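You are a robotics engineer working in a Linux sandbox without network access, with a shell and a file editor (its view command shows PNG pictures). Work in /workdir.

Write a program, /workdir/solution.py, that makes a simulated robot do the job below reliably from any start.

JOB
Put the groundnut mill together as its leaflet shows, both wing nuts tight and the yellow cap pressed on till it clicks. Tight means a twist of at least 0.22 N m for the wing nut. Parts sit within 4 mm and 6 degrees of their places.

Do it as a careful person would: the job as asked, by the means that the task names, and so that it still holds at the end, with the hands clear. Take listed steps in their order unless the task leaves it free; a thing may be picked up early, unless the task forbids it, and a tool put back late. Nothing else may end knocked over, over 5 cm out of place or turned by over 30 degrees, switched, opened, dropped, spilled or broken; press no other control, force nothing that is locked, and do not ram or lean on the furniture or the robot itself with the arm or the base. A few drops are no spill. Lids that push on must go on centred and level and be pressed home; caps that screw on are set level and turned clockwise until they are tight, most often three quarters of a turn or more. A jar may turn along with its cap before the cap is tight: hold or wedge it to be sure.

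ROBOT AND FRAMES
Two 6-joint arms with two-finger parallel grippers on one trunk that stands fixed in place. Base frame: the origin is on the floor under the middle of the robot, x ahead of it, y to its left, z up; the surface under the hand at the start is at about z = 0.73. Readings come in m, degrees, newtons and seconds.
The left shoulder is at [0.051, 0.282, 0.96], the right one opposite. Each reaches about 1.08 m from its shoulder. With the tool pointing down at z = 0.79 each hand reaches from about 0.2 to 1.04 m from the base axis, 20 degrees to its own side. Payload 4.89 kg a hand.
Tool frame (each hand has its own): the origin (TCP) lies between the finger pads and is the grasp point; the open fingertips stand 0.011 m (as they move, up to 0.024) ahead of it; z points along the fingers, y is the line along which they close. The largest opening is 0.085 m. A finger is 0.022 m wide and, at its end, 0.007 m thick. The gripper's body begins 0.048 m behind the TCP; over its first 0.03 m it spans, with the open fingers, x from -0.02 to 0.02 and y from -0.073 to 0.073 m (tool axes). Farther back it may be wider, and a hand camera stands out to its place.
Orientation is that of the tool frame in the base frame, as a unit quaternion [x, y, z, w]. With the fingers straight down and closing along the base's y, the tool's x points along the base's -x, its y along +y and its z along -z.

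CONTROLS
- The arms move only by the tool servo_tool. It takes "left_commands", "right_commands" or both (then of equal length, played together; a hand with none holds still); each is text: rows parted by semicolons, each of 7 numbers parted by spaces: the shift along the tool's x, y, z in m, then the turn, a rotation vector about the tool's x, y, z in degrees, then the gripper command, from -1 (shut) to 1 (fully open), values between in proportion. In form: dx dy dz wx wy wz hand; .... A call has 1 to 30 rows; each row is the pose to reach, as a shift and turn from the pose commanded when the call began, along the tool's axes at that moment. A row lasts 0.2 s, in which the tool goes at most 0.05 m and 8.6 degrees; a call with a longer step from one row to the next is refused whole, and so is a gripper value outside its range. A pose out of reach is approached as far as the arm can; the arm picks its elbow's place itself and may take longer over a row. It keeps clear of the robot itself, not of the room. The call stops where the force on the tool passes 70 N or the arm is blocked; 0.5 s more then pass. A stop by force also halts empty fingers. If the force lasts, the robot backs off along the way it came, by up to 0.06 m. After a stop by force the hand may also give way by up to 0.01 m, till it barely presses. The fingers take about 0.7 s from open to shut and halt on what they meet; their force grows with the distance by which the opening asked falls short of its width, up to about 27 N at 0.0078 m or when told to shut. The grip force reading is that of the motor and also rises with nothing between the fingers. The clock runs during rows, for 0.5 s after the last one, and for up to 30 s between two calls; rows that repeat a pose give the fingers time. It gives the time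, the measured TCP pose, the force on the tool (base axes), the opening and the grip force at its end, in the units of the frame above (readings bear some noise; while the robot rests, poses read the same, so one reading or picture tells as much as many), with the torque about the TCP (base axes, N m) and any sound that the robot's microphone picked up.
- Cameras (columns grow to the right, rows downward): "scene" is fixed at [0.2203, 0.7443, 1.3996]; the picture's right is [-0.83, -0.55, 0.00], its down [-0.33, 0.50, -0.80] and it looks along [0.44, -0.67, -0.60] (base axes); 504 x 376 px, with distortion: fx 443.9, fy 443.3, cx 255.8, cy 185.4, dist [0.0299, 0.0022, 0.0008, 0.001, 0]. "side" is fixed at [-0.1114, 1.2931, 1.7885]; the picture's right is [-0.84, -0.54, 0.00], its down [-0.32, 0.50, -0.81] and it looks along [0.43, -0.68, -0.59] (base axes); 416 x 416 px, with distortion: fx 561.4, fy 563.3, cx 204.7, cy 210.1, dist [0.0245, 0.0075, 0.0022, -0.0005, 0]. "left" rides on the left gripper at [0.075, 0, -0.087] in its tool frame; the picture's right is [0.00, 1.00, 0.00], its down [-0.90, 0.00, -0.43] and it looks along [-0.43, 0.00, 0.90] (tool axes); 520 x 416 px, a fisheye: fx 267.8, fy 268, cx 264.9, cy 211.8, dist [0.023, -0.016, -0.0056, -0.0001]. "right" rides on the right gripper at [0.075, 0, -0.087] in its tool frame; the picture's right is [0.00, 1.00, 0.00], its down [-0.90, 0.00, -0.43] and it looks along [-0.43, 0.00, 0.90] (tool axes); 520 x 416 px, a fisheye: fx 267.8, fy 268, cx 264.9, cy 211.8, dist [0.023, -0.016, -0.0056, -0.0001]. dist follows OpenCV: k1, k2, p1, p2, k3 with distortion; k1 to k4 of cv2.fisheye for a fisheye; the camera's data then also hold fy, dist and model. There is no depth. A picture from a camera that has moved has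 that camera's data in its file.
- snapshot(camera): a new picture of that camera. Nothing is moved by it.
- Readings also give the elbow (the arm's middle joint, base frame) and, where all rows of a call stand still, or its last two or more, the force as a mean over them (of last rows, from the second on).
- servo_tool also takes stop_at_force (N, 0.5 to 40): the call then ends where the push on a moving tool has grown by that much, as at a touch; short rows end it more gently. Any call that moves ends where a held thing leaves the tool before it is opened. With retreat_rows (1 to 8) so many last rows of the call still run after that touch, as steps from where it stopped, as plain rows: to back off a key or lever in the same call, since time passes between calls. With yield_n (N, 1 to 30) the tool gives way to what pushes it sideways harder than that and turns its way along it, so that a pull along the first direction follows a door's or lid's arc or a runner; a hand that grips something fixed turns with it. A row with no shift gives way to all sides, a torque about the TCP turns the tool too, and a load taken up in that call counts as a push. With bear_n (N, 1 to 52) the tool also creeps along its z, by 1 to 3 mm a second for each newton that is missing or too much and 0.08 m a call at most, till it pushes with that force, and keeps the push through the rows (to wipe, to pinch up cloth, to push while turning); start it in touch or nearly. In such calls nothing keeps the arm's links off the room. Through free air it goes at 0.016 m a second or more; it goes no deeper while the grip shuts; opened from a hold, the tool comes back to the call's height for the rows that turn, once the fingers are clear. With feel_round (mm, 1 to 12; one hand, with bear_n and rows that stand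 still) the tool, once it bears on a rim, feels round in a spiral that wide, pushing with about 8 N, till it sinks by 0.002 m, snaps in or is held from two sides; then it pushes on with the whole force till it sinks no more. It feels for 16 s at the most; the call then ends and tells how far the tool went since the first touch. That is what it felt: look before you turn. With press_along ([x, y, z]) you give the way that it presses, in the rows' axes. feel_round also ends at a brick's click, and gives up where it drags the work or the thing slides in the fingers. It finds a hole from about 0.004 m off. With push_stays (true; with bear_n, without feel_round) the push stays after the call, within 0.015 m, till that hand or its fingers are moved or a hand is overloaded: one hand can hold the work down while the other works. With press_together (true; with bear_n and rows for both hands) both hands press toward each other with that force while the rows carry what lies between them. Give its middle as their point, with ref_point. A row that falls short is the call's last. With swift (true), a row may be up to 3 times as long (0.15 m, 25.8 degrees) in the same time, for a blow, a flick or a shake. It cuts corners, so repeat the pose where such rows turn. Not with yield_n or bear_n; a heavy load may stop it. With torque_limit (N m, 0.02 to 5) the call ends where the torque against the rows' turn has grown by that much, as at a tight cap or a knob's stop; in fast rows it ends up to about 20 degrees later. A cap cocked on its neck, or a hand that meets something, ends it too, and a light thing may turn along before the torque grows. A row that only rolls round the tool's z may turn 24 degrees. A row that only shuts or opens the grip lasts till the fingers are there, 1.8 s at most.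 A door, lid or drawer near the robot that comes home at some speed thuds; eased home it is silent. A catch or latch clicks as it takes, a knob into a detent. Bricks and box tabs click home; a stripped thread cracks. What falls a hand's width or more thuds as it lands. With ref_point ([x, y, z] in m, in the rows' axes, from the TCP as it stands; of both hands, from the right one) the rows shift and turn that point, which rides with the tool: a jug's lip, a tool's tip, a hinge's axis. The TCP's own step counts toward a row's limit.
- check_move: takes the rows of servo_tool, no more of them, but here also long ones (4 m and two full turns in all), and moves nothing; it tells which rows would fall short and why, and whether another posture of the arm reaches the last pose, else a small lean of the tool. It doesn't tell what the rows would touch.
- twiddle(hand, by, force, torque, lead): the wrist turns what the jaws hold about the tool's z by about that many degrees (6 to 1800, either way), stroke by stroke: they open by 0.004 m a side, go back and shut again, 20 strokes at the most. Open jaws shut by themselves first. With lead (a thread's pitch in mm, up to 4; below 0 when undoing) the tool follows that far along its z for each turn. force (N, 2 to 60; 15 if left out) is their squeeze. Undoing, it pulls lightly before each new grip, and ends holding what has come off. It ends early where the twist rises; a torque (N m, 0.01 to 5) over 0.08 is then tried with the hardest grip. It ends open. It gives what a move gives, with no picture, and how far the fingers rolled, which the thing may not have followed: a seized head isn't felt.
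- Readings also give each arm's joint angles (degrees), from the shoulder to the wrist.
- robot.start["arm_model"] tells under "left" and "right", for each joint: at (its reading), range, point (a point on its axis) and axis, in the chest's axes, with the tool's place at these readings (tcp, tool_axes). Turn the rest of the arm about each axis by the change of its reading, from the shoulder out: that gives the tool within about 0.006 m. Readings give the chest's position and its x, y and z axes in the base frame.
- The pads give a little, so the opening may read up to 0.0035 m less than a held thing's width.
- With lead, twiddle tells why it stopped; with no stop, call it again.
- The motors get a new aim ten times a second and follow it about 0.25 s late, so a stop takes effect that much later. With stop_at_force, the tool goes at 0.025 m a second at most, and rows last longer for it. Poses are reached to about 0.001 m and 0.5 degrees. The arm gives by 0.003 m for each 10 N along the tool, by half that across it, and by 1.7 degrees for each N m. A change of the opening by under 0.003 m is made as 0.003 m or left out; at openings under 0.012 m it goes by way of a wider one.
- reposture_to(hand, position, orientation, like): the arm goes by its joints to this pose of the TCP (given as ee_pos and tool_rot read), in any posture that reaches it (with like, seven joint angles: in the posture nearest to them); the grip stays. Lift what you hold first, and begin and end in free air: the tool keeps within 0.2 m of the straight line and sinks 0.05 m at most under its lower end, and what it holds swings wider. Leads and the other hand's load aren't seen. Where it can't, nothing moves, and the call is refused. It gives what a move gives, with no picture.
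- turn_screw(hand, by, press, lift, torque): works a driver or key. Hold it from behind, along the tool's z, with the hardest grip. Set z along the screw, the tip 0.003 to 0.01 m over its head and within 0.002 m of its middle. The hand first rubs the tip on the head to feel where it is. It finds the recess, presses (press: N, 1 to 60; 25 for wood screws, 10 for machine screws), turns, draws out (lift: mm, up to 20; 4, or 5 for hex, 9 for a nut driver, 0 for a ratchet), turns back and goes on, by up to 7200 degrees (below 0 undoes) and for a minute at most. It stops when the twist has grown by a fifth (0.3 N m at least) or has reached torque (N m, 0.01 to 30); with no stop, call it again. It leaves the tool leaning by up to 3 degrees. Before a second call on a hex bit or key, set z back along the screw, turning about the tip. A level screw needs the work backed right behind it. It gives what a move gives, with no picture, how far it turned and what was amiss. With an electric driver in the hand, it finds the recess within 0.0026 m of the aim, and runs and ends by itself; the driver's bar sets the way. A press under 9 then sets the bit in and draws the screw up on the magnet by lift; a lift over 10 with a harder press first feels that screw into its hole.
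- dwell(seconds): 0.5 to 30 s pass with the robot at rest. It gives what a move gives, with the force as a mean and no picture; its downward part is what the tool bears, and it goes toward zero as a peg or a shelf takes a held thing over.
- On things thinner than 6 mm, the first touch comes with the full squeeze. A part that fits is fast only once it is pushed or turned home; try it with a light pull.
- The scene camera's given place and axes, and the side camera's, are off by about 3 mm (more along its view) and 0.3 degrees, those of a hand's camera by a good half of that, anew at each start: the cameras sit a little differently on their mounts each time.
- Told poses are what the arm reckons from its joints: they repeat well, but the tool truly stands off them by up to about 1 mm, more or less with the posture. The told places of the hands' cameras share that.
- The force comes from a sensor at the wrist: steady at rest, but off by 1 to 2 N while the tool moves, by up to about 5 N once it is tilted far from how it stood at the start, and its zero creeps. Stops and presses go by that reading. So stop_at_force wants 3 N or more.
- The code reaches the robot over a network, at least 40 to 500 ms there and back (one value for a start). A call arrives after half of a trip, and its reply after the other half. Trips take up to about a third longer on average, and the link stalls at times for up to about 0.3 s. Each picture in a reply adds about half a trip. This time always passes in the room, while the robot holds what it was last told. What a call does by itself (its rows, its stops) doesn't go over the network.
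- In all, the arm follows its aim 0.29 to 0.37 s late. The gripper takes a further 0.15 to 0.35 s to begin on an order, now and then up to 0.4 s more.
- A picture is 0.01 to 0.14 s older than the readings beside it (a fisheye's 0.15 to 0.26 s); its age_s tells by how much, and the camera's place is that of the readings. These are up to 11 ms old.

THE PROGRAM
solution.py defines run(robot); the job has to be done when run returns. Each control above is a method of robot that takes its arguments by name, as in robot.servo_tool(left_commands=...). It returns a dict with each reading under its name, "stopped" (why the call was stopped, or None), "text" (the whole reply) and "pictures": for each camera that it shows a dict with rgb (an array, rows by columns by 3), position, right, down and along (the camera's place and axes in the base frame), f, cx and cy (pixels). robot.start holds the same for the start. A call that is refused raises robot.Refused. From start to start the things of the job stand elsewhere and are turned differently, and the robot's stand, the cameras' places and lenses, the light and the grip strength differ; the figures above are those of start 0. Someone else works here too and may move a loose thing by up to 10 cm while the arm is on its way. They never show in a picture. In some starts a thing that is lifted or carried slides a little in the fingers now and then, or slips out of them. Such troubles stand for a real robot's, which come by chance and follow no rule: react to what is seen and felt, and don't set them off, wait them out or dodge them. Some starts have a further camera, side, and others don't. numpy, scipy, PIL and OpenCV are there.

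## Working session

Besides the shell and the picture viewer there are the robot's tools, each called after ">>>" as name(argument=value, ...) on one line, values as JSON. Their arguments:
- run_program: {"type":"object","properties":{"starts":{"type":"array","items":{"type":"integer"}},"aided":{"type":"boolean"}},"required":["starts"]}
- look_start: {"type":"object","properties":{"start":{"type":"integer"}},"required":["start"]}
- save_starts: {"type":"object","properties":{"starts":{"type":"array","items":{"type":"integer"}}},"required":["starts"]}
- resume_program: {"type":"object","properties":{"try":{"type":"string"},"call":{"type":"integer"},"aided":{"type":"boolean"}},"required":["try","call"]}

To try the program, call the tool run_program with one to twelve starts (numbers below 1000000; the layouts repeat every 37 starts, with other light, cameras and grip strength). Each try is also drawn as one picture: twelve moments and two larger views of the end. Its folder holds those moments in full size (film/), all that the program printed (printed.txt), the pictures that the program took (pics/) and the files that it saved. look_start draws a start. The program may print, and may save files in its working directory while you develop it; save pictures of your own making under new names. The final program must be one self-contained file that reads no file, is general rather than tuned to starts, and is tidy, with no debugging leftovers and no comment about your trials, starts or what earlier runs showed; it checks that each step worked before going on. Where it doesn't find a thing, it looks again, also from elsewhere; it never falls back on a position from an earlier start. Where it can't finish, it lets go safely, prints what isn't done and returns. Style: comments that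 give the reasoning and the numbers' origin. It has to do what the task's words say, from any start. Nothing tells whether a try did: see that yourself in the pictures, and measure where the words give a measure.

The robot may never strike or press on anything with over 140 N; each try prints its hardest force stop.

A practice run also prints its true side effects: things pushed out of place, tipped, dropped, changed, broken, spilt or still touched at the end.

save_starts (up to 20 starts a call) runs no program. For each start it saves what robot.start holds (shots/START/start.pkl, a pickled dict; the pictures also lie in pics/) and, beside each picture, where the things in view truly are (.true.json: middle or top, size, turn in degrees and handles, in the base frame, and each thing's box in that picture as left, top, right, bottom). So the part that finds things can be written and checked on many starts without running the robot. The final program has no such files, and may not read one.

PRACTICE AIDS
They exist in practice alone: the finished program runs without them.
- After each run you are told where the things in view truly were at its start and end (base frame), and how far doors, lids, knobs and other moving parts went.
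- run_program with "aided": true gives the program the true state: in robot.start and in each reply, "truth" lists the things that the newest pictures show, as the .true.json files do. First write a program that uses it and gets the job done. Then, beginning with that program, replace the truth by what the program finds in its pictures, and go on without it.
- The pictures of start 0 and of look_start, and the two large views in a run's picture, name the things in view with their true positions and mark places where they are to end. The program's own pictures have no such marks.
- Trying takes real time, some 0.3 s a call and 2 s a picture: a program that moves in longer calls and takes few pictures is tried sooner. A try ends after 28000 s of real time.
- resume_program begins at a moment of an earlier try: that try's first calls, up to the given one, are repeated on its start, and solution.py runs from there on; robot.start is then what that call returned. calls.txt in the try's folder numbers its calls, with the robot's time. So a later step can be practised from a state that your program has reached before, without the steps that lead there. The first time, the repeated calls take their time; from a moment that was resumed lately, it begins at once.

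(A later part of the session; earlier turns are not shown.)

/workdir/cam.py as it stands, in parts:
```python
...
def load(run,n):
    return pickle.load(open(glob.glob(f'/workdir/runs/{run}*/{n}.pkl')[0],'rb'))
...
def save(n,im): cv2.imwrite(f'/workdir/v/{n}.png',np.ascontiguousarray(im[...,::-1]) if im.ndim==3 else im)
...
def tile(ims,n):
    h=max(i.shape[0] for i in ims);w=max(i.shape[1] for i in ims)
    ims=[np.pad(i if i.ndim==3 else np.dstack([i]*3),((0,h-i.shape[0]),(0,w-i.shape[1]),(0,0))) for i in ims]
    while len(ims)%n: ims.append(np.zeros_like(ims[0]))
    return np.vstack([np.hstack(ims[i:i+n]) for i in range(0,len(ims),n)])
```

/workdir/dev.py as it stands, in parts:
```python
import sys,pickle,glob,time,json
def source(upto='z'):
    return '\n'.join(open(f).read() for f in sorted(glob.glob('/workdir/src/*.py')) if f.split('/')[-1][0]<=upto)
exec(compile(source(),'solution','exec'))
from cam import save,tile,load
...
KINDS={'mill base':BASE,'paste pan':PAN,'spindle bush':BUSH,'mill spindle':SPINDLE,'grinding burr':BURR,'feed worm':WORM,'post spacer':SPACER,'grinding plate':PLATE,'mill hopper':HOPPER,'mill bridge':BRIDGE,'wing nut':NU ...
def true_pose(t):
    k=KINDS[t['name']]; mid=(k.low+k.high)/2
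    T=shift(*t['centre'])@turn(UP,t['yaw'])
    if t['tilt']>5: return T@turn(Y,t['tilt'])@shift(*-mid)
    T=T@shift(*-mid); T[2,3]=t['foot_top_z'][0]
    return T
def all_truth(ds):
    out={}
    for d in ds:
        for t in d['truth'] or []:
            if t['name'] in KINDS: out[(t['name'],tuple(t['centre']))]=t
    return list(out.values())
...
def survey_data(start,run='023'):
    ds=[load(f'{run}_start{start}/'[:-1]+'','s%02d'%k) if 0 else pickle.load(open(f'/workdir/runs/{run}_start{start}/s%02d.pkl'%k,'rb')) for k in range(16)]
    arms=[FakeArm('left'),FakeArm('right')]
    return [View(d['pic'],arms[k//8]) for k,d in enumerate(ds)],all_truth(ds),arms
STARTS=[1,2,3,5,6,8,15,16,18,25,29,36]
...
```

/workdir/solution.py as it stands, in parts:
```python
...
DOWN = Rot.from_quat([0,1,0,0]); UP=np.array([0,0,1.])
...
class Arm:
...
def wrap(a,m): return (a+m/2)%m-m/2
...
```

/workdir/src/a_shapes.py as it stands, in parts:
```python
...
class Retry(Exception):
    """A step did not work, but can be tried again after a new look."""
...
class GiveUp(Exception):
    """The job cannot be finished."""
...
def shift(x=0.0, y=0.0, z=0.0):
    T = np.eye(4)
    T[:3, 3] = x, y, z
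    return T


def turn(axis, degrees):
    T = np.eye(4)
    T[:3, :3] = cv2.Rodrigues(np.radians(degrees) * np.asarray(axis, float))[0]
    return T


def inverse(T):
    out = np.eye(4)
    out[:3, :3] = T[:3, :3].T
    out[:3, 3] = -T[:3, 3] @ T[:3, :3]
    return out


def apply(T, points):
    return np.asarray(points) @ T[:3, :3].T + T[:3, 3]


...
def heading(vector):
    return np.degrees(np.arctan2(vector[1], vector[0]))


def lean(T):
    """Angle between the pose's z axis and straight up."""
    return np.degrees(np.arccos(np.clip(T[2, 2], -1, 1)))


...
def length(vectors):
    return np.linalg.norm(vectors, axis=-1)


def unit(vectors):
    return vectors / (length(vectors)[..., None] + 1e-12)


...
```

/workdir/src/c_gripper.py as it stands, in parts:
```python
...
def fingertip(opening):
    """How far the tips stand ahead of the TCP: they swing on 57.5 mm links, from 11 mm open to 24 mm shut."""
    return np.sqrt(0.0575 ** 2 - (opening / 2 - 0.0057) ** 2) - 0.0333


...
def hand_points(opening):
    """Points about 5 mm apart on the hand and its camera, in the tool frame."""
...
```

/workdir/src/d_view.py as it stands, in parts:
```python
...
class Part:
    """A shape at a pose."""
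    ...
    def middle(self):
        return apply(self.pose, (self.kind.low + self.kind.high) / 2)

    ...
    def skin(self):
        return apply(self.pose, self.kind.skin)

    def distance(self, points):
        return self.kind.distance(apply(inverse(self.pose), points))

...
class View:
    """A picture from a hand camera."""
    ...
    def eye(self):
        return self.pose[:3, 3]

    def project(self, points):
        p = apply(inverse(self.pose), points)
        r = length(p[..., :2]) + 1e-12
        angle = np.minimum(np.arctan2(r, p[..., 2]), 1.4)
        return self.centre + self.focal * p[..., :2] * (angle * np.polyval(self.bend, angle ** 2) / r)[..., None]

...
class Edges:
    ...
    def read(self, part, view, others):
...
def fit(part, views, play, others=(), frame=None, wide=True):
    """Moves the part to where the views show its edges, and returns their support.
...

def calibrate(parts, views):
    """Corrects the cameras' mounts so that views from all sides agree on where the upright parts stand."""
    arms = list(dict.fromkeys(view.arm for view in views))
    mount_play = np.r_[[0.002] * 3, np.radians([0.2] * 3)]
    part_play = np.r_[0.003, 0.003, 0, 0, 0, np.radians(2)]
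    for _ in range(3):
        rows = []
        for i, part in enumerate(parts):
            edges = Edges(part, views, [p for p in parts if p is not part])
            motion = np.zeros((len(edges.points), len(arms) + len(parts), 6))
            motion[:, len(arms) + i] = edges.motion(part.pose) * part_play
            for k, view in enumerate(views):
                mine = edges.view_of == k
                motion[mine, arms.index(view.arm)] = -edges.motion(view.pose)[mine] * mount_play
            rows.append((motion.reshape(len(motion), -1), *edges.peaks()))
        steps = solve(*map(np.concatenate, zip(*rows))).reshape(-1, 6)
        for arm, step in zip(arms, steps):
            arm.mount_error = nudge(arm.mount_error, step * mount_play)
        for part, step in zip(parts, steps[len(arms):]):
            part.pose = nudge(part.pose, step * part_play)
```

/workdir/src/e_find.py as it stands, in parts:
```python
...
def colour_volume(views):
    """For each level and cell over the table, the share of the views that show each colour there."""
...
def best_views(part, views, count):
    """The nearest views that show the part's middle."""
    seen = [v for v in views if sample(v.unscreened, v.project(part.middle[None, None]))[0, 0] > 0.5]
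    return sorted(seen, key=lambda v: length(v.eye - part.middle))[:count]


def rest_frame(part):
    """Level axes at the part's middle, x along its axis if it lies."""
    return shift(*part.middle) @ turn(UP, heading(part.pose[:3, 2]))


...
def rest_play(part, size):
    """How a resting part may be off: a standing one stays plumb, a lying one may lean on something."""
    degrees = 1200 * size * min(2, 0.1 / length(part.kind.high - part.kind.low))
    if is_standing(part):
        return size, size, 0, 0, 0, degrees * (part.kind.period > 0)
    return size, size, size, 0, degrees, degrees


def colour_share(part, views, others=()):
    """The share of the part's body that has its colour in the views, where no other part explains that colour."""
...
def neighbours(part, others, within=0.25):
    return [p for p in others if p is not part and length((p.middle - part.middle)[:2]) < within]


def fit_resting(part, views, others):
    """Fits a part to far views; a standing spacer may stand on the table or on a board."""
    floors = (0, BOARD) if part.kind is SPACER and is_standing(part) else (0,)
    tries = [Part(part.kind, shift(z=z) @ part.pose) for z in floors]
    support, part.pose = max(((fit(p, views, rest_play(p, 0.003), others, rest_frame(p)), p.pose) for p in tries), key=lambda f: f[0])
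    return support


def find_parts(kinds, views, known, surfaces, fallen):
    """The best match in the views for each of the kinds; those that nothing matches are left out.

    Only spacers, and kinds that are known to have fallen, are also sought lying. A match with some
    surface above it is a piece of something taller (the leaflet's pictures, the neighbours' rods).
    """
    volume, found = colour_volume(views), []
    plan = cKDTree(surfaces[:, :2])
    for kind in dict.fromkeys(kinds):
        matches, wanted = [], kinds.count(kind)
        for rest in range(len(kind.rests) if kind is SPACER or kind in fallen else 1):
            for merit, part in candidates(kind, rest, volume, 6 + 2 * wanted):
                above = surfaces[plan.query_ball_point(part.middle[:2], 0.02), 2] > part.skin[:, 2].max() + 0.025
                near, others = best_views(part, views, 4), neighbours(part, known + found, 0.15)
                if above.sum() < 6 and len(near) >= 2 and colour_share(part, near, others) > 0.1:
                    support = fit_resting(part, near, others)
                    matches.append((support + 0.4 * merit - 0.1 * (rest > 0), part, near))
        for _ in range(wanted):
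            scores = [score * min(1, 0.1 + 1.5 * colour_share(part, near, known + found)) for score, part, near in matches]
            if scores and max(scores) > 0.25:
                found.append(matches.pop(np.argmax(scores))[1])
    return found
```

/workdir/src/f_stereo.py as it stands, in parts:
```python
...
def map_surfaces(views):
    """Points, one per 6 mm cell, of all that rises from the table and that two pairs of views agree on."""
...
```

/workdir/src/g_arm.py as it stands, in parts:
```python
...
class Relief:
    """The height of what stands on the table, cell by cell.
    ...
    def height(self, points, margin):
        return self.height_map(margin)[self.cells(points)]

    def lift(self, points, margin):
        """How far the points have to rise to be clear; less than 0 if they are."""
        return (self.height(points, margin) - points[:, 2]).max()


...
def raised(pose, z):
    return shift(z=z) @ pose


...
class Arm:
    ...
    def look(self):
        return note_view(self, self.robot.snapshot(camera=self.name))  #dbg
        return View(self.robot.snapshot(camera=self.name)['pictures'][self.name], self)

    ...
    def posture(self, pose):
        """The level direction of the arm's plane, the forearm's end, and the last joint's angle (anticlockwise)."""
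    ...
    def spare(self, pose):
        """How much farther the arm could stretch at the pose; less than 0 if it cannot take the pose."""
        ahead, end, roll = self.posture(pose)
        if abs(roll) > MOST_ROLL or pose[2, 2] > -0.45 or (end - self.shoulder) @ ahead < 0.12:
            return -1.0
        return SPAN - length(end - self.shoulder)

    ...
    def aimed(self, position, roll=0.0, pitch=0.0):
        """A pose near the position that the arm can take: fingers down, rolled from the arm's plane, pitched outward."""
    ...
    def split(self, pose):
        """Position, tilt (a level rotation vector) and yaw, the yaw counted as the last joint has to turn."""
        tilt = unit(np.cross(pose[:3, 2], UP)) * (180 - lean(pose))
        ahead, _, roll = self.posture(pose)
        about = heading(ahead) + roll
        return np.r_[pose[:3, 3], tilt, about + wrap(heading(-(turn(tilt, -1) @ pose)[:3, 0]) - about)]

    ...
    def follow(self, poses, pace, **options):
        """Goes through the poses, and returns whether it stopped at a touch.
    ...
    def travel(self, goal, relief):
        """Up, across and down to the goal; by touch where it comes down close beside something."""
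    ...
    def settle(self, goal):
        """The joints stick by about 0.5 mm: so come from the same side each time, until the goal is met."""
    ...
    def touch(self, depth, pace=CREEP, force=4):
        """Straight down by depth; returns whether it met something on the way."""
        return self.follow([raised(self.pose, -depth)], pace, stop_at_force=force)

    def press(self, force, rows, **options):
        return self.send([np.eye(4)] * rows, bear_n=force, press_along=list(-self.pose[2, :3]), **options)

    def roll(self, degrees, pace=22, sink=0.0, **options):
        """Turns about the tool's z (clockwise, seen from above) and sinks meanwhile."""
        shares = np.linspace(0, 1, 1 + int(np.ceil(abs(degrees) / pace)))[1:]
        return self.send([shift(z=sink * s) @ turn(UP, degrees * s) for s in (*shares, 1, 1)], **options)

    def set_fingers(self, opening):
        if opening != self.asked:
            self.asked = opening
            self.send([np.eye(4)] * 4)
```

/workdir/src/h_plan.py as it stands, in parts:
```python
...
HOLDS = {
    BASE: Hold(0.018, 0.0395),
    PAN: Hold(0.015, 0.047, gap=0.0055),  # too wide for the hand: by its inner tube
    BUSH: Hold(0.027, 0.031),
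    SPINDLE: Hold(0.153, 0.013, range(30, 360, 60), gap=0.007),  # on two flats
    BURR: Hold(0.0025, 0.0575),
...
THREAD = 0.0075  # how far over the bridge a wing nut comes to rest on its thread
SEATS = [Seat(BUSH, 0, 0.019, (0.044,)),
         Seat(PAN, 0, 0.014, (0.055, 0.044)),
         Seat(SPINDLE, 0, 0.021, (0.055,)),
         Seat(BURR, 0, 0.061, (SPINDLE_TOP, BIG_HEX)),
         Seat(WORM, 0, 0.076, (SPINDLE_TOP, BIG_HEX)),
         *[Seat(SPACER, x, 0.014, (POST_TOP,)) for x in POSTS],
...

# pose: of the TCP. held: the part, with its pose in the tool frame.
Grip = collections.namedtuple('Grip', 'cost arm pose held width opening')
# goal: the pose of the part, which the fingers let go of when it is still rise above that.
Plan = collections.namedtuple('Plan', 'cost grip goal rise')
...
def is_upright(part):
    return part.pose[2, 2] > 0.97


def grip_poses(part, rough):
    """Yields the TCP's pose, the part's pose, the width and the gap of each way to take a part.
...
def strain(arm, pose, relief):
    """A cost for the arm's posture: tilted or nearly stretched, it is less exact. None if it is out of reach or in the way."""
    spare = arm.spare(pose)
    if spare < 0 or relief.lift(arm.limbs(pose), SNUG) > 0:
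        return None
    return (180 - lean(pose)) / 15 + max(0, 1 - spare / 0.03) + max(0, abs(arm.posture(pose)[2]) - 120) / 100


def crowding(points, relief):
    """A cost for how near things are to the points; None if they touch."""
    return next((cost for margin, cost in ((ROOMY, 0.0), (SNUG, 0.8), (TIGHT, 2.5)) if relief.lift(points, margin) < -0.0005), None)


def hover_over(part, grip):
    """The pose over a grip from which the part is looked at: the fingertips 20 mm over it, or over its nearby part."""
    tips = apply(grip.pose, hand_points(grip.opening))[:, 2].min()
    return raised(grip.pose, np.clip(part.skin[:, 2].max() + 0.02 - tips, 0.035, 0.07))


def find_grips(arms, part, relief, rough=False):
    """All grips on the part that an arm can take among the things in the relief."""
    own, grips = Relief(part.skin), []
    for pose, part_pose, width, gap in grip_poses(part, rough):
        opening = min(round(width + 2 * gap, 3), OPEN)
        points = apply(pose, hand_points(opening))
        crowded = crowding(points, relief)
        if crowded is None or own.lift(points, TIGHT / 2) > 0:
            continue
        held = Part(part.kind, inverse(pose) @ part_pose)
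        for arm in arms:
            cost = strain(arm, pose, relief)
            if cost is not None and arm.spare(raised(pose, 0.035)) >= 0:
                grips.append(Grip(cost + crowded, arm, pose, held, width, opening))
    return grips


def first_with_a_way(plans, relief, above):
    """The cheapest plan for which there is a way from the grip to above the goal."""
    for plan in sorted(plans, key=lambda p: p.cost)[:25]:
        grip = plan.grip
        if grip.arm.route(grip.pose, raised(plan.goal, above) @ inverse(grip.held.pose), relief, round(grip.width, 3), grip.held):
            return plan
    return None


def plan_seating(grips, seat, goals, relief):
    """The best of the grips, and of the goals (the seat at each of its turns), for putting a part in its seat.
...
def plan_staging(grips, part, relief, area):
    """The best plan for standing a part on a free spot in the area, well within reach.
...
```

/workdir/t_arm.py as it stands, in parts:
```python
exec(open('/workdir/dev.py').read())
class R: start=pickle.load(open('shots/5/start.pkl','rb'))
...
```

```bash
cd /workdir && python3 - <<'E'
def sub(f,a,b):
    s=open(f).read(); assert a in s,(f,a); open(f,'w').write(s.replace(a,b))
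f='/workdir/src/h_plan.py'
s=open(f).read(); i=s.index('def hover_over'); j=s.index('def first_with_a_way')
s=s[:i]+'''def find_grips(arms, part, relief, rough=False):
    """All grips on the part that an arm can come down to among the things in the relief."""
    own, grips = Relief(part.skin), []
    for pose, part_pose, width, gap in grip_poses(part, rough):
        opening = min(round(width + 2 * gap, 3), OPEN)
        points = apply(pose, hand_points(opening))
        crowded = crowding(points, relief)
        if crowded is None or own.lift(points, TIGHT / 2) > 0:
            continue
        hover = np.clip(own.lift(points, ROOMY) + 0.02, 0.035, 0.07)
        highest = raised(pose, max(hover, relief.lift(points, ROOMY) + 0.012))
        for arm in arms:
            cost = strain(arm, pose, relief)
            if cost is not None and arm.spare(highest) >= 0:
                grips.append(Grip(cost + crowded, arm, pose, Part(part.kind, inverse(pose) @ part_pose), width, opening, hover))
    return grips


def burdens(part, other):
    """Whether a part stands or leans on another one."""
    points = part.skin
    under = other.distance(points[:, None] * (1, 1, 0) + np.outer(TABLE + np.arange(0.003, 0.04, 0.006), UP)) < 0.001
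    return other is not part and bool((under & (points[:, 2:] > TABLE + np.arange(0.003, 0.04, 0.006))).any()) and \\
        part.middle[2] > other.middle[2]


'''+s[j:]
s=s.replace('''# pose: of the TCP. held: the part, with its pose in the tool frame.
Grip = collections.namedtuple('Grip', 'cost arm pose held width opening')''','''# pose: of the TCP. held: the part, with its pose in the tool frame. hover: how far over the pose the hand takes its last look.
Grip = collections.namedtuple('Grip', 'cost arm pose held width opening hover')''')
s+='''

def is_in_reach(arms, base_pose):
    """Whether an upright hand can pass over the spindle and over each post with a part."""
    points = apply(base_pose, [(0, 0, 0.26), *[(x, 0, 0.228) for x in POSTS]])
    return all(any(arm.spare(shift(*p) @ DOWN) > 0.003 for arm in arms) for p in points)


def plan_slide(arms, grips, base, relief, loose):
    """The best way to slide the base within reach, and the loose parts that are in its way.

    It is too heavy to lift. It is drawn by its boss, which is its middle, roughly along the line between the pads.
    """
    moves = {}
    for direction in range(0, 360, 10):
        way = turn(UP, direction)[:3, 0]
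        far = next((d for d in np.arange(0.01, 0.09, 0.005) if is_in_reach(arms, shift(*d * way) @ base.pose)), None)
        if far is not None:
            swept = np.vstack([base.skin + d * way for d in np.linspace(0, far + 0.005, 4)])
            if relief.lift(swept[swept[:, 2] < TABLE + 0.002], TIGHT) < 0.003:
                path = Relief(swept)
                moves[direction] = (far + 0.005) * way, swept, [p for p in loose if path.lift(p.skin, SNUG) > 0.005]
    best = None
    around = Relief(*[p.skin for p in loose])
    for grip, (move, swept, in_the_way) in itertools.product(grips, moves.values()):
        askew = np.degrees(np.arccos(min(1, abs(unit(move) @ grip.pose[:3, 1]))))
        cost = grip.cost + 100 * length(move) + 3 * len(in_the_way) + askew / 20
        if askew < 35 and (best is None or cost < best[0].cost):
            points = apply(shift(*move) @ grip.pose, hand_points(grip.opening))
            if crowding(points, relief) is not None and (in_the_way or crowding(points, around) is not None):
                best = Plan(cost, grip, shift(*move) @ base.pose, 0.0), swept, in_the_way
    return best
'''
open(f,'w').write(s)
E
cat > src/i_job.py <<'E'


# ----------------------------------------------------------------------------------------- the job

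# Where the hands look over the table from: x, y, yaw and pitch. At this height they clear all that stands on it.
STATIONS = {'left': [(0.64, 0.50, 0, 0), (0.78, 0.48, 0, 15), (0.72, 0.38, 80, 0), (0.76, 0.20, 0, 15), (0.72, 0.14, -80, 0),
                     (0.62, 0.18, 0, 0)],
            'right': [(0.64, -0.12, 0, 0), (0.78, -0.15, 0, 15), (0.72, 0.0, 80, 0), (0.70, -0.13, -80, 0)]}
STATION_HEIGHT = 1.05
LARGEST_FIRST = [PLATE, BRIDGE, PAN, HOPPER, BURR, CRANK, WORM, SPINDLE, BUSH, CAP, NUT, SPACER]
SEEN = 0.22  # least share of a part's edges that the pictures show where the part really is
TIGHT_NUT = 0.34  # N m; the task asks for 0.22, and the wrist's reading is good to about 0.04


class Job:
    def __init__(self, robot):
        self.arms = [Arm(robot, 'left'), Arm(robot, 'right')]
        self.todo = list(SEATS)
        self.mill, self.loose, self.holder = [], [], []  # the mill begins with its base
        self.surfaces = np.empty((0, 3))  # of all other things
        self.area = None  # where the parts lay at first, which is certain to be table
        self.fallen, self.mirages = set(), []
        self.active = self.studied_by = self.taken_from = None
        self.calibrated = set()
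        self.surveys = self.setbacks = 0
        self.random = np.random.default_rng(0)

    @property
    def parts(self):
        return self.mill + self.loose + self.holder

    def mounted(self, kind):
        return next(p for p in self.mill if p.kind is kind)

    def relief(self, *without, also=()):
        return Relief(self.surfaces, *[p.skin for p in self.parts if p not in without], *also)

    def park(self, arm):
        pose = shift(0.45, 0.5 * arm.side, 1.08) @ DOWN
        if length((arm.pose - pose)[:3, 3]) > 0.01:
            arm.travel(pose, self.relief())

    def use(self, arm):
        """Only one arm works at a time; the other waits out of its way."""
        if arm is not self.active:
            self.park(next(other for other in self.arms if other is not arm))
            self.active = arm

    # Seeing

    def survey(self):
        """Finds the mill, the loose parts and everything else on the table; each time from other places."""
        views, relief = [], self.relief()
        offset = self.random.uniform(-0.03, 0.03, 2) * (self.surveys > 0)
        self.surveys += 1
        for arm in sorted(self.arms, key=lambda a: a is not self.active):
            self.use(arm)
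            arm.asked = OPEN
            for x, y, yaw, pitch in STATIONS[arm.name]:
                pose = shift(*offset + (x, y), STATION_HEIGHT) @ turn(UP, yaw) @ turn(Y, -pitch) @ DOWN
                arm.travel(pose, relief)
                views.append(arm.look())
                arm.follow([shift(x=0.04) @ pose], BRISK)
                views.append(arm.look())
        note('survey', views=views)  #dbg
        surfaces, views = map_surfaces(views), views[::2]
        self.find_mill(views, surfaces)
        self.find_loose(views, surfaces)
        # The parts' models are more exact than the stereo points on them, which scatter by some millimetres.
        near_parts = Relief(*[p.skin for p in self.parts]).height(surfaces, ROOMY)
        surfaces = surfaces[(near_parts < TABLE + 0.001) | (surfaces[:, 2] > near_parts + 0.03)]
        self.surfaces = np.vstack([surfaces + 0.004 * way for way in (X, -X, Y, -Y)])
        if self.area is None:
            self.area = Delaunay([p.middle[:2] for p in self.parts])
        self.studied_by = None
        note('found', job=self)  #dbg

    def find_mill(self, views, surfaces):
        if self.mill and self.refit_mill(best_views(self.mill[0], views, 4), 0.003):
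            return
        found = find_parts([BASE], views, [], surfaces)
        if not found:
            raise Retry('the base is not to be seen')
        if not self.mill:
            self.mill = found
            calibrate(found + find_parts([PLATE, BRIDGE, HOPPER, BURR], views, found, surfaces), views)
        else:
            self.move_mill(min((found[0].pose @ turn(UP, a) for a in (0, 180)), key=lambda T: -T[:3, 0] @ self.mill[0].pose[:3, 0]))

    def find_loose(self, views, surfaces):
        wanted = sorted((seat.kind for seat in self.todo), key=LARGEST_FIRST.index)
        self.loose = find_parts(wanted, views, self.mill, surfaces, self.fallen, self.mirages)
        for spindle in self.loose:
            if spindle.kind is SPINDLE and is_upright(spindle):
                tries = [Part(HOLDER, shift(*spindle.pose[:2, 3], TABLE) @ turn(UP, yaw)) for yaw in range(0, 90, 10)]
                near = best_views(tries[0], views, 4)
                self.holder = [max(tries, key=lambda holder: fit(holder, near, (0, 0, 0, 0, 0, 4), neighbours(holder, self.loose)))]

    def move_mill(self, base_pose):
        move = base_pose @ inverse(self.mill[0].pose)
        for part in self.mill:
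            part.pose = move @ part.pose

    def refit_mill(self, views, play, others=()):
        base = Part(BASE, self.mill[0].pose)
        support = fit(base, views, (play, play, 0, 0, 0, 400 * play), [*self.mill[1:], *others])
        note('mill', part=base, views=views, support=support, before=self.mill[0].pose)  #dbg
        if support > SEEN:
            self.move_mill(base.pose)
        return support > SEEN

    def study_mill(self, arm):
        """Measures the mill from opposite sides, so that what the camera's mount is off by cancels out."""
        self.use(arm)
        arm.asked = OPEN
        rolls = np.array((85, -95) if arm in self.calibrated else (135, 45, -45, -135)) * np.copysign(1, arm.posture(arm.pose)[2])
        top = max(p.skin[:, 2].max() for p in self.mill)
        arm.travel(arm.aimed((*self.mill[0].pose[:2, 3], top + 0.045), rolls[0]), self.relief())
        views = [arm.look()]
        for step in -np.diff(rolls):
            arm.roll(step)
            views.append(arm.look())
        self.studied_by = None
        if not self.refit_mill(views, 0.002):
            raise Retry('the base is not where it was')
        if arm not in self.calibrated:
            base = Part(BASE, self.mill[0].pose)
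            calibrate([base], views, self.mill[1:])
            note('calibrated', part=base, views=views, error=arm.mount_error)  #dbg
            self.move_mill(base.pose)
            self.calibrated.add(arm)
        # The bush and the spindle have play, and the spindle turns.
        for part in self.mill[-1:] + [p for p in self.mill[:-1] if p.kind is SPINDLE]:
            if part.kind in (BUSH, SPINDLE) and (part is self.mill[-1] or CRANK not in [p.kind for p in self.mill]):
                before = part.pose
                support = self.refit(part, views, (0.0007, 0.0007, 0, 0, 0, 6 * (part.kind is SPINDLE)))
                note('axis', part=part, views=views, support=support, before=before)  #dbg
        self.studied_by = arm
        return views

    def refit(self, part, views, play, frame=None):
        """Fits a known part anew, if the views show it; a hexagon is tried at three turns."""
        others = neighbours(part, self.parts, 0.2)
        tries = [Part(part.kind, part.pose @ turn(UP, a)) for a in ((0, 20, -20) if part.kind.period == 60 and play[5] else (0,))]
        support, pose = max(((fit(p, views, play, others, frame), p.pose) for p in tries), key=lambda f: f[0])
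        if support > SEEN:
            part.pose = pose
        return support

    def refit_load(self, arm, view):
        """Finds where the held part sits in the fingers: it can slide along the pads and swing between them."""
        part = Part(arm.load.kind, arm.pose @ arm.load.pose)
        frame = arm.pose @ shift(z=fingertip(arm.opening) - 0.005)
        play = (0.0015, 0.0004, 0.001, 2.0 if part.kind is HOPPER else 0.5, 2.0, 1.0 * (part.kind.period > 60))
        before = part.pose
        support = fit(part, [view], play, self.mill, frame)
        note('load', part=part, views=[view], support=support, before=before, arm=arm)  #dbg
        if support < SEEN:
            raise Retry(f'the {part.kind.name} has shifted in the fingers')
        arm.load.pose = inverse(arm.pose) @ part.pose

    # Handling

    def grips(self, part, rough=False, also=()):
        """Grips on a part. The working arm is preferred; after setbacks chance has a say, so that they do not repeat."""
        if any(burdens(other, part) for other in neighbours(part, self.loose, 0.15)):
            return []
        return [grip._replace(cost=grip.cost + 0.7 * (grip.arm is not self.active) + self.setbacks * self.random.random() / 2)
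                for grip in find_grips(self.arms, part, self.relief(part, also=also), rough)]

    def take(self, part, planner):
        """Plans, looks at the part from just over the grip, plans again if it lies otherwise, and takes it.

        Returns the plan, or None if there is none.
        """
        for _ in range(5):
            plan = planner(part)
            if plan is None:
                return None
            grip, arm = plan.grip, plan.grip.arm
            note('plan', plan=plan, part=part)  #dbg
            if self.studied_by is not arm and plan.goal[2, 3] > TABLE + 0.01 or arm not in self.calibrated:
                self.study_mill(arm)
                continue
            self.use(arm)
            arm.asked = grip.opening
            arm.travel(raised(grip.pose, grip.hover), self.relief())
            before, view = part.pose, arm.look()
            support = self.refit(part, [view], rest_play(part, 0.002), rest_frame(part))
            note('hover', part=part, views=[view], support=support, before=before)  #dbg
            if support <= SEEN:
                self.mirages.append(part)
                raise Retry(f'the {part.kind.name} is not where it was')
            moved = part.pose @ inverse(before)
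            if length(apply(moved, part.middle) - part.middle) < 0.003 and Rotation.from_matrix(moved[:3, :3]).magnitude() < 0.06:
                break
        else:
            raise Retry(f'the {part.kind.name} cannot be made out')
        arm.settle(raised(moved @ grip.pose, grip.hover))
        if arm.touch(grip.hover, SLOW, 5) and arm.pose[2, 3] > (moved @ grip.pose)[2, 3] + 0.003:
            raise Retry(f'the fingers came down on something at the {part.kind.name}')
        arm.set_fingers(0.0)
        if abs(arm.opening - grip.width) > 0.004 or arm.opening < 0.0015:
            arm.set_fingers(grip.opening)
            raise Retry(f'the fingers did not get the {part.kind.name}')
        if part in self.loose:
            self.loose.remove(part)
            # The fingers centre the part between them.
            self.taken_from = moved @ grip.pose @ grip.held.pose
            arm.load = Part(part.kind, inverse(arm.pose) @ self.taken_from)
            arm.load.pose[1, 3] = grip.held.pose[1, 3]
            note('gripped', arm=arm, views=[arm.look()], part=Part(part.kind, arm.pose @ arm.load.pose))  #dbg
        return plan

    def let_go(self, arm, opening):
        """Opens the fingers and lifts them clear. Returns the part, at the pose at which it was let go."""
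        part, arm.load = Part(arm.load.kind, arm.pose @ arm.load.pose), None
        arm.set_fingers(opening)
        arm.follow([raised(arm.pose, 0.025)], 2 * SLOW)
        return part

    def put_down(self, arm, goal):
        arm.travel(raised(goal, 0.015) @ inverse(arm.load.pose), self.relief())
        arm.touch(0.03)
        part = self.let_go(arm, min(round(arm.opening + 0.014, 3), OPEN))
        if lean(part.pose) > 12:
            self.fallen.add(part.kind)
            return self.survey()
        part.pose = shift(*goal[:3, 3]) @ turn(UP, heading(goal[:3, 0]))
        self.loose.append(part)

    def stage(self, part, keep_free=()):
        """Moves a part to a free spot within easy reach, upright. Returns whether it could."""
        plan = self.take(part, lambda p: plan_staging(self.grips(p, rough=True), p, self.relief(p, also=keep_free), self.area))
        if plan:
            self.put_down(plan.grip.arm, plan.goal)
        return plan is not None

    def make_room(self, part):
        """Moves the neighbour that keeps the hands from a part."""
        def blame(other):
            frees = bool(find_grips(self.arms, part, self.relief(part, other), rough=True))
            return not burdens(other, part), not frees, part.distance(other.skin).min()

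        for other in sorted(neighbours(part, self.loose, 0.18), key=blame):
            if other.kind is not SPINDLE and self.stage(other, [part.skin + 0.05 * way for way in (X, -X, Y, -Y)]):
                return
        raise Retry(f'there is no way to take the {part.kind.name}')

    def bring_mill_near(self):
        base = self.mill[0]
        posts = base.skin[base.skin[:, 2] > TABLE + 0.05]

        def slide():
            grips = find_grips(self.arms, base, self.relief(base, also=[posts]))
            return plan_slide(self.arms, grips, base, self.relief(*self.mill, *self.loose), self.loose)

        if slide() is None:
            return self.make_room(base)
        _, swept, in_the_way = slide()
        if in_the_way:
            if not self.stage(in_the_way[0], [swept]):
                self.make_room(in_the_way[0])
            return
        plan = self.take(base, lambda _: (slide() or [None])[0])
        if plan:
            arm, start = plan.grip.arm, plan.grip.arm.pose
            arm.follow([plan.goal @ inverse(base.pose) @ start], SLOW)
            arm.set_fingers(plan.grip.opening)
            self.move_mill(shift(*(arm.pose - start)[:2, 3]) @ base.pose)
            self.study_mill(arm)

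    # Assembling

    def seat_pose(self, seat, near=None):
        """The seat's pose; with near, at that one of its turns which is nearest to that pose."""
        pose = self.mill[0].pose @ shift(seat.x, 0, seat.z)
        if seat.kind in (SPINDLE, BURR, WORM, CRANK, CAP):
            guide = self.mounted(BUSH if seat.kind is SPINDLE else SPINDLE).pose
            pose[:2, 3] = guide[:2, 3]
            if seat.kind is not SPINDLE:
                pose = pose @ turn(UP, wrap(heading(guide[:3, 0]) - heading(pose[:3, 0]), 60))
        if near is None:
            return pose
        off = heading(near[:3, 0]) - heading(pose[:3, 0])
        period = 60 if seat.kind is CRANK else 0 if seat.kind is NUT else seat.kind.period
        return pose @ turn(UP, off - wrap(off, period) if period else off)

    def seating_plan(self, part, seat):
        # The crank goes on along the bridge, as the leaflet shows it.
        step = 180 if seat.kind is CRANK else 15 if seat.kind is NUT else seat.kind.period or 15
        goals = [self.seat_pose(seat) @ turn(UP, yaw) for yaw in range(0, 360, step)]
        return plan_seating(self.grips(part), seat, goals, self.relief(part))

    def lower(self, arm, seat, goal, rise):
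        """Lowers the held part by touch, and returns whether it got past all its entries."""
        def foot():
            return (arm.pose @ arm.load.pose)[2, 3] - TABLE

        end = seat.z + (rise if rise > 0.0015 else -0.004)
        # Each leg begins by making up for what the last one strayed.
        for z in [*[entry + 0.004 for entry in seat.entries[1:]], end]:
            if arm.follow([raised(goal, z - seat.z) @ inverse(arm.load.pose)], CREEP, stop_at_force=4):
                break
        through = max(seat.z + rise, seat.entries[-1] - 0.02) + 0.003
        twists = (0, 15, -30, 45) if seat.kind in (BURR, WORM, CRANK) else (0, 0.8, -1.6) if seat.kind in (PLATE, BRIDGE) else (0, 0)
        for twist in twists:
            note('lowered', foot=foot(), through=through, arm=arm)  #dbg
            if foot() < through:
                return True
            if twist:
                axis = shift(*(arm.pose @ arm.load.pose)[:3, 3])
                arm.follow([raised(arm.pose, 0.003), raised(axis @ turn(UP, twist) @ inverse(axis) @ arm.pose, 0.003)], STEADY)
                if not arm.touch(foot() - end):
                    continue
            if foot() >= through:
                arm.press(8, 3, feel_round=4)
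                if foot() > end + 0.001:
                    arm.touch(foot() - end)
        note('lowered', foot=foot(), through=through, arm=arm)  #dbg
        return foot() < through

    def insert(self, seat, plan):
        arm, above = plan.grip.arm, seat.entries[0] + 0.008 - seat.z
        for _ in range(3):
            arm.travel(raised(self.seat_pose(seat, plan.goal), above) @ inverse(arm.load.pose), self.relief())
            view = arm.look()
            self.refit_load(arm, view)
            base = Part(BASE, self.mill[0].pose)
            support = fit(base, [view], (0.001, 0.001, 0, 0, 0, 0.3), [*self.mill[1:], Part(seat.kind, arm.pose @ arm.load.pose)])
            note('target', part=base, views=[view], support=support, before=self.mill[0].pose)  #dbg
            goal = self.seat_pose(seat, plan.goal)
            arm.settle(raised(goal, above) @ inverse(arm.load.pose))
            if self.lower(arm, seat, goal, plan.rise):
                return
        raise Retry(f'the {seat.kind.name} does not go in')

    def screw(self, arm):
        """Runs the held wing nut down in half turns, then tightens it in small steps against the wrist's reading."""
        part, arm.load = Part(NUT, arm.pose @ arm.load.pose), None
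        start, tips = arm.pose, arm.pose[2, 3] - THREAD + 0.0005
        pitch, turned, zero = 0.0013, 0.0, arm.twist

        def regrip():
            """Half a turn back the wings stand as before."""
            arm.set_fingers(0.048)
            arm.roll(-180, sink=arm.pose[2, 3] - tips if turned > 500 else 0.0)
            arm.set_fingers(0.0)
            if abs(arm.opening - HOLDS[NUT].width) > 0.004:
                raise Retry('the fingers lost the wing nut')

        while turned < 3600:
            before = arm.posture(arm.pose)[2]
            if before < -15:
                regrip()
                continue
            # It is pressed lightly until the thread has caught, and turned more slowly toward the end.
            options = {'bear_n': 4} if turned < 500 else {}
            stroke = min(180, before + 160)
            stopped = arm.roll(stroke, 22 if turned < 1500 else 9, pitch * stroke / 360, torque_limit=0.12, **options)
            turned += before - arm.posture(arm.pose)[2]
            note('stroke', arm=arm, turned=turned, zero=zero)  #dbg
            if stopped and abs(arm.twist - zero) > 0.08:
                break
        for _ in range(60):
            if abs(arm.twist - zero) > TIGHT_NUT:
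                break
            if arm.posture(arm.pose)[2] < -MOST_ROLL + 4:
                regrip()
            arm.roll(3)
            note('inch', arm=arm, zero=zero)  #dbg
        else:
            raise Retry('the wing nut does not get tight')
        arm.load = Part(NUT, inverse(arm.pose) @ raised(arm.pose @ inverse(start) @ part.pose, 0))

    def press_cap(self, arm, cap):
        """Presses the cap home with the shut fingertips; its catch takes about 14 N."""
        arm.set_fingers(0.0)
        over = arm.aimed((*cap.pose[:2, 3], cap.pose[2, 3] + CAP.height + fingertip(0) + 0.006), arm.posture(arm.pose)[2])
        arm.travel(over, self.relief())
        arm.touch(0.015)
        for force in (24, 34):
            arm.press(force, 10)
            clicked = arm.heard
            note('pressed', arm=arm, clicked=clicked, top=arm.pose[2, 3] - fingertip(0) - TABLE)  #dbg
            if clicked:
                break
        arm.follow([raised(arm.pose, 0.03)], STEADY)

    def mount(self, seat):
        """One move toward filling the seat: mounts its part, or brings that where it can be mounted from."""
        def urgency(part):
            others = [p for p in self.loose if p.kind is not part.kind]
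            return not any(burdens(part, p) for p in neighbours(part, others, 0.15)), min([1, *[p.distance(part.skin).min() for p in others]])

        candidates = sorted((p for p in self.loose if p.kind is seat.kind), key=urgency)
        if not candidates:
            self.fallen.add(seat.kind)
            self.mirages = self.mirages[-1:]
            raise Retry(f'the {seat.kind.name} is not to be seen')
        for part in candidates:
            plan = self.take(part, lambda p: self.seating_plan(p, seat))
            if plan:
                break
        else:
            if not any(self.stage(part) for part in candidates):
                self.make_room(candidates[0])
            return
        arm = plan.grip.arm
        self.insert(seat, plan)
        if seat.kind is NUT:
            self.screw(arm)
        part = self.let_go(arm, 0.048 if seat.kind is NUT else plan.grip.opening)
        part.pose = raised(self.seat_pose(seat, part.pose), -THREAD * (seat.kind is NUT))
        self.mill.append(part)
        self.todo.remove(seat)
        self.setbacks = 0
        if seat.kind is CAP:
            self.press_cap(arm, part)
        views = self.study_mill(arm)
        seen = Part(part.kind, part.pose)
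        support = fit(seen, views, (0.001, 0.001, 0.002, 0, 0, 10 * (part.kind.period > 60)), self.mill[:-1])
        note('seated', part=seen, views=views, support=support, before=part.pose)  #dbg

    def recover(self):
        """Frees the hands, and has a new look at everything."""
        for arm in self.arms:
            if arm.load:
                self.put_down(arm, self.taken_from)
        self.survey()

    def run(self):
        step = self.survey
        for _ in range(120):
            try:
                step()
                if not self.todo:
                    return
                if len(self.mill) == 1 and not is_in_reach(self.arms, self.mill[0].pose):
                    step = self.bring_mill_near
                else:
                    step = functools.partial(self.mount, self.todo[0])
            except Retry as trouble:
                print(f'Trying again: {trouble}.')
                note('retry', why=str(trouble))  #dbg
                if isinstance(trouble, Slipped):
                    self.fallen.add(trouble.kind)
                self.setbacks += 1
                if self.setbacks > 5:
                    raise GiveUp(trouble)
                step = self.recover
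        raise GiveUp('it takes too many moves')


def run(robot):
    job = Job(robot)
    try:
        job.run()
        print('The mill is together.')
    except GiveUp as why:
        print(f'Not done, because {why}. Still to mount:', ', '.join(seat.kind.name for seat in job.todo))
    for arm in job.arms:
        job.park(arm)
E
cat > src/y_debug.py <<'E'


# ---- development only
import pickle, time, traceback
np.set_printoptions(precision=4, suppress=True, linewidth=250)
LOG = open('log.txt', 'w')
DBG = dict(t=0.0, n=0, truth=[], records=[], calls=0)
NAMES = {'base': 'mill base', 'pan': 'paste pan', 'bush': 'spindle bush', 'spindle': 'mill spindle', 'burr': 'grinding burr', 'worm': 'feed worm',
         'spacer': 'post spacer', 'plate': 'grinding plate', 'hopper': 'mill hopper', 'bridge': 'mill bridge', 'wing nut': 'wing nut',
         'crank': 'mill crank', 'cap': 'spindle cap'}


def log(*a):
    print('%6.1f' % DBG['t'], *a, file=LOG, flush=True)


def note_call(arm, steps, options, reply):
    DBG['t'] = reply['time_s']; DBG['calls'] += 1
    extra = [l[:150] for l in reply['text'].split('\n') if not l.startswith(('left_', 'right_', 'chest', 'time_s', 'left joints', 'right joints', 'stops so far'))]
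    extra = ['F' if 'as much as was asked' in e else e for e in extra]
    log('   .', DBG['calls'] + DBG['n'], arm.name[0], len(steps), arm.pose[:3, 3], 'roll %.1f tilt %.1f' % (arm.posture(arm.pose)[2], 180 - lean(arm.pose)), 'w %.4f' % arm.opening,
        'F', reply[arm.name + '_force'], 'tw %.2f' % arm.twist, list(options), extra or '')


def note_view(arm, reply):
    view = View(reply['pictures'][arm.name], arm)
    DBG['n'] += 1
    view.id, view.truth = DBG['n'], reply.get('truth') or []
    pic = dict(reply['pictures'][arm.name]); pic['rgb'] = cv2.imencode('.png', pic['rgb'])[1]
    pickle.dump(dict(pic=pic, arm=arm.name, pose=arm.pose, opening=arm.opening, error=arm.mount_error, truth=view.truth), open('v%03d.pkl' % view.id, 'wb'))
    return view


def versus(part, views):
    c = [t for v in views for t in v.truth if t['name'] == NAMES.get(part.kind.name)]
    if not c:
        return ''
    t = min(c, key=lambda t: length(part.middle - t['centre']))
    yaw = ' yaw %.1f' % wrap(heading(part.pose[:3, 0]) - t['yaw'], part.kind.period) if part.kind.period else ''
    return 'ERR %s%s tilt %s/%.1f' % (((part.middle - t['centre']) * 1000).round(1), yaw, t['tilt'], lean(part.pose))


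def note(tag, **k):
    part, views, msg = k.get('part'), k.get('views', []), ''
    if part is not None:
        msg += '%s %s' % (part.kind.name, part.middle)
    if 'support' in k:
        msg += ' sup %.2f' % k['support']
    if 'before' in k:
        d = part.middle - Part(part.kind, k['before']).middle
        if 'arm' in k:
            d = d @ k['arm'].pose[:3, :3]
        R = part.pose[:3, :3] @ k['before'][:3, :3].T
        msg += ' moved %s rot %s' % ((d * 1000).round(1), (Rotation.from_matrix(R).as_rotvec(degrees=True) @ (k['arm'].pose[:3, :3] if 'arm' in k else np.eye(3))).round(1))
    if part is not None and views:
        msg += ' ' + versus(part, views)
    if tag == 'plan':
        p = k['plan']; g = p.grip; T = p.goal @ inverse(g.held.pose)
        msg += ' %s cost %.1f/%.1f tilt %.0f->%.0f roll %.0f->%.0f rise %.3f goal %s' % (g.arm.name, g.cost, p.cost, 180 - lean(g.pose), 180 - lean(T), g.arm.posture(g.pose)[2], g.arm.posture(T)[2], p.rise, p.goal[:3, 3])
    if tag == 'survey':
        DBG['survey'] = views
    if tag == 'found':
        job = k['job']
        for p in job.parts:
            msg += '\n          %s %s lean %.0f %s' % (p.kind.name, p.middle, lean(p.pose), versus(p, DBG['survey']))
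        DBG['job'] = job
    for key in ('why', 'foot', 'through', 'turned', 'zero', 'clicked', 'top'):
        if key in k:
            msg += ' %s %s' % (key, round(k[key], 4) if isinstance(k[key], float) else k[key])
    if 'error' in k:
        msg += ' mount %s %s' % ((k['error'][:3, 3] * 1000).round(2), Rotation.from_matrix(k['error'][:3, :3]).as_rotvec(degrees=True).round(2))
    log(tag.upper(), msg, [v.id for v in views][:4] or '', 'cpu %.0f' % time.process_time())
    job = DBG.get('job')
    DBG['records'].append(dict(tag=tag, t=DBG['t'], views=[v.id for v in views], part=part and (part.kind.name, part.pose), before=k.get('before'), support=k.get('support'),
                               mill=job and [(p.kind.name, p.pose) for p in job.mill], loose=job and [(p.kind.name, p.pose) for p in job.loose + job.holder],
                               surfaces=job.surfaces.astype(np.float32) if tag == 'found' else None))


real_run = run


def run(robot):
    try:
        real_run(robot)
    except BaseException:
        log(traceback.format_exc())
        print(traceback.format_exc()[-600:])
    pickle.dump(DBG['records'], open('records.pkl', 'wb'))
E
cat > build.py <<'E'
"""python3 build.py [final]: joins src/ into solution.py"""
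import glob,sys
final='final' in sys.argv
text=''.join(open(f).read() for f in sorted(glob.glob('/workdir/src/*.py')) if not (final and 'y_debug' in f))
if final: text=''.join(l for l in text.splitlines(True) if not l.rstrip().endswith('#dbg'))
compile(text,'solution.py','exec'); open('/workdir/solution.py','w').write(text); print(len(text.splitlines()),'lines')
E
python3 - <<'E'
def sub(f,a,b):
    s=open(f).read(); assert a in s,(f,a); open(f,'w').write(s.replace(a,b))
f='/workdir/src/d_view.py'
sub(f,"def calibrate(parts, views):","def calibrate(parts, views, others=()):")
sub(f,"[p for p in parts if p is not part])","[p for p in (*parts, *others) if p is not part])")
f='/workdir/src/e_find.py'
sub(f,"def find_parts(kinds, views, known, surfaces, fallen):","def find_parts(kinds, views, known, surfaces, fallen=(), mirages=()):")
f='/workdir/dev.py'
sub(f,"def source(upto='z'):\n    return '\\n'.join(open(f).read() for f in sorted(glob.glob('/workdir/src/*.py')) if f.split('/')[-1][0]<=upto)","def source(upto='x'):\n    return ''.join(open(f).read() for f in sorted(glob.glob('/workdir/src/*.py')) if f.split('/')[-1][0]<=upto)\ndef note(*a,**k): pass")
sub(f,"    return [View(d['pic'],arms[k//8]) for k,d in enumerate(ds)],all_truth(ds),arms","""    views=[]
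    for k,d in enumerate(ds):
        a=arms[k//8]; a.pose=shift(*d['p']); a.pose[:3,:3]=Rotation.from_quat(d['q']).as_matrix(); views.append(View(d['pic'],a))
    return views,all_truth(ds),arms""")
E
cat > t_det2.py <<'E'
exec(open('/workdir/dev.py').read())
for s in (3,15,16):
    views,TR,arms=survey_data(s)
    S=map_surfaces(views); views=views[::2]
    for t in TR:
        k=KINDS[t['name']]; c=np.array(t['centre'])
        P=S[length(S[:,:2]-c[:2])<0.02]; ab=P[P[:,2]>t['foot_top_z'][1]+0.025]
        if len(ab) or t['tilt']>5: print(s,t['name'],c,t['tilt'],t['foot_top_z'],len(ab),ab[:,2].min() if len(ab) else '',ab[:,2].max() if len(ab) else '')
E
python3 t_det2.py
```

```text
3 grinding plate [0.62  0.245 0.736] 0 [0.73, 0.742] 71 0.7672028329627414 0.7984480270099626
15 post spacer [0.711 0.007 0.739] 90 [0.727, 0.75] 0  
15 grinding plate [0.647 0.124 0.736] 0 [0.73, 0.742] 12 0.7694785172261908 0.8071138736690562
16 post spacer [ 0.819 -0.248  0.739] 90 [0.726, 0.751] 1 0.7892844202903055 0.7892844202903055
16 grinding plate [0.699 0.076 0.736] 0 [0.73, 0.742] 52 0.7672567950564626 0.8122952672931236
```

```bash
cd /workdir && python3 - <<'E'
def sub(f,a,b):
    s=open(f).read(); assert a in s,(f,a); open(f,'w').write(s.replace(a,b))
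f='/workdir/src/e_find.py'
sub(f,"if above.sum() < 6 and len(near) >= 2 and colour_share(part, near, others) > 0.1:","""if above.sum() > 5 and kind not in (BASE, PLATE, BRIDGE) or len(near) < 2:
                    continue
                if any(m.kind is kind and length(m.middle - part.middle) < 0.01 for m in mirages):
                    continue
                if colour_share(part, near, others) > 0.1:""")
E
cat > t_det2.py <<'E'
exec(open('/workdir/dev.py').read())
ims=[]
for s,kind in ((15,SPACER),(16,SPACER),(16,SPINDLE),(6,SPINDLE)):
    views,TR,arms=survey_data(s)
    S=map_surfaces(views); views=views[::2]
    vol=colour_volume(views)
    known=[Part(KINDS[t['name']],true_pose(t)) for t in TR if KINDS[t['name']] is not kind]
    tr=[t for t in TR if KINDS[t['name']] is kind]; print(s,[(t['centre'],t['tilt']) for t in tr])
    for rest in range(len(kind.rests) if kind is SPACER else 1):
        for merit,part in candidates(kind,rest,vol,14):
            near,others=best_views(part,views,4),neighbours(part,known,0.15)
            d=min(length(part.middle-t['centre']) for t in tr)
            cs=colour_share(part,near,others); sup=fit_resting(part,near,others) if len(near)>1 else 0
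            if d<0.02 or sup>0.3: print('  ',rest,part.middle.round(3),'d %.3f merit %.2f colour %.2f sup %.2f d %.3f'%(d,merit,cs,sup,min(length(part.middle-t['centre']) for t in tr)),len(near))
    for t in tr:
        if t['tilt']>5 or kind is SPINDLE:
            p=Part(kind,true_pose(t)); 
            for v in best_views(p,views,3):
                uv=v.project(p.middle).astype(int); im=np.pad(v.rgb,((60,60),(60,60),(0,0)))[uv[1]:uv[1]+120,uv[0]:uv[0]+120]
                ims.append(cv2.resize(im,(300,300))[::-1,::-1].astype(np.uint8))
save('a',tile(ims,6))
E
python3 t_det2.py
```

```text
15 [([0.711, 0.007, 0.739], 90), ([0.543, 0.062, 0.762], 0), ([0.622, 0.112, 0.774], 0), ([0.713, -0.067, 0.762], 0)]
   0 [ 0.713 -0.067  0.762] d 0.002 merit 0.60 colour 0.80 sup 0.50 d 0.000 4
   0 [0.542 0.062 0.762] d 0.003 merit 0.54 colour 0.83 sup 0.44 d 0.001 4
   0 [0.622 0.113 0.774] d 0.012 merit 0.47 colour 0.65 sup 0.44 d 0.001 4
   0 [0.782 0.521 0.774] d 0.447 merit 0.33 colour 0.54 sup 0.35 d 0.439 3
   0 [0.854 0.533 0.762] d 0.483 merit 0.28 colour 0.70 sup 0.36 d 0.481 2
   0 [0.857 0.514 0.762] d 0.462 merit 0.25 colour 0.48 sup 0.35 d 0.466 3
   1 [ 0.5   -0.025  0.741] d 0.097 merit 0.47 colour 0.11 sup 0.33 d 0.099 4
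   1 [0.711 0.009 0.733] d 0.002 merit 0.46 colour 0.81 sup 0.36 d 0.006 4
   1 [0.972 0.616 0.739] d 0.619 merit 0.29 colour 0.78 sup 0.31 d 0.615 3
   1 [1.    0.651 0.741] d 0.663 merit 0.24 colour 0.76 sup 0.37 d 0.659 3
   2 [0.541 0.074 0.744] d 0.016 merit 0.38 colour 0.54 sup 0.30 d 0.022 4
   2 [0.711 0.009 0.742] d 0.011 merit 0.31 colour 0.76 sup 0.28 d 0.004 4
   2 [0.999 0.011 0.754] d 0.292 merit 0.30 colour 0.50 sup 0.30 d 0.288 4
   2 [0.956 0.63  0.751] d 0.610 merit 0.29 colour 0.77 sup 0.39 d 0.617 2
   2 [ 0.498 -0.049  0.742] d 0.116 merit 0.29 colour 0.12 sup 0.41 d 0.121 4
   2 [0.994 0.598 0.744] d 0.609 merit 0.28 colour 0.68 sup 0.30 d 0.613 3
16 [([0.549, 0.051, 0.762], 0), ([0.849, 0.187, 0.762], 0), ([0.819, -0.248, 0.739], 90), ([0.719, 0.066, 0.774], 0)]
   0 [0.547 0.051 0.762] d 0.001 merit 0.59 colour 0.82 sup 0.46 d 0.002 4
   0 [0.851 0.188 0.762] d 0.002 merit 0.56 colour 0.79 sup 0.64 d 0.002 4
   0 [0.72  0.068 0.774] d 0.012 merit 0.45 colour 0.73 sup 0.46 d 0.003 4
   0 [1.014 0.579 0.774] d 0.430 merit 0.27 colour 0.73 sup 0.32 d 0.426 2
   0 [0.857 0.457 0.774] d 0.269 merit 0.27 colour 0.61 sup 0.32 d 0.271 3
   0 [0.898 0.451 0.774] d 0.275 merit 0.21 colour 0.69 sup 0.30 d 0.268 3
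   1 [ 0.586 -0.181  0.734] d 0.233 merit 0.49 colour 0.05 sup 0.36 d 0.237 3
   1 [ 0.818 -0.248  0.74 ] d 0.003 merit 0.41 colour 0.82 sup 0.31 d 0.001 4
   1 [1.053 0.6   0.729] d 0.458 merit 0.33 colour 0.82 sup 0.39 d 0.462 2
   1 [1.021 0.565 0.742] d 0.425 merit 0.30 colour 0.72 sup 0.39 d 0.416 2
   1 [1.086 0.551 0.729] d 0.436 merit 0.29 colour 0.55 sup 0.34 d 0.436 2
   2 [ 0.584 -0.18   0.746] d 0.234 merit 0.46 colour 0.05 sup 0.31 d 0.235 2
   2 [ 0.818 -0.247  0.746] d 0.011 merit 0.35 colour 0.75 sup 0.28 d 0.008 4
   2 [1.011 0.568 0.748] d 0.414 merit 0.32 colour 0.65 sup 0.31 d 0.414 2
   2 [0.55  0.067 0.746] d 0.014 merit 0.32 colour 0.40 sup 0.22 d 0.022 4
   2 [0.849 0.191 0.751] d 0.013 merit 0.29 colour 0.36 sup 0.14 d 0.012 4
   2 [1.033 0.491 0.75 ] d 0.353 merit 0.24 colour 0.54 sup 0.37 d 0.355 2
16 [([0.843, -0.146, 0.843], 0)]
   0 [ 0.843 -0.148  0.843] d 0.003 merit 0.56 colour 0.52 sup 0.28 d 0.002 4
6 [([0.85, -0.18, 0.843], 0)]
   0 [ 0.851 -0.183  0.843] d 0.004 merit 0.48 colour 0.54 sup 0.33 d 0.003 4
```

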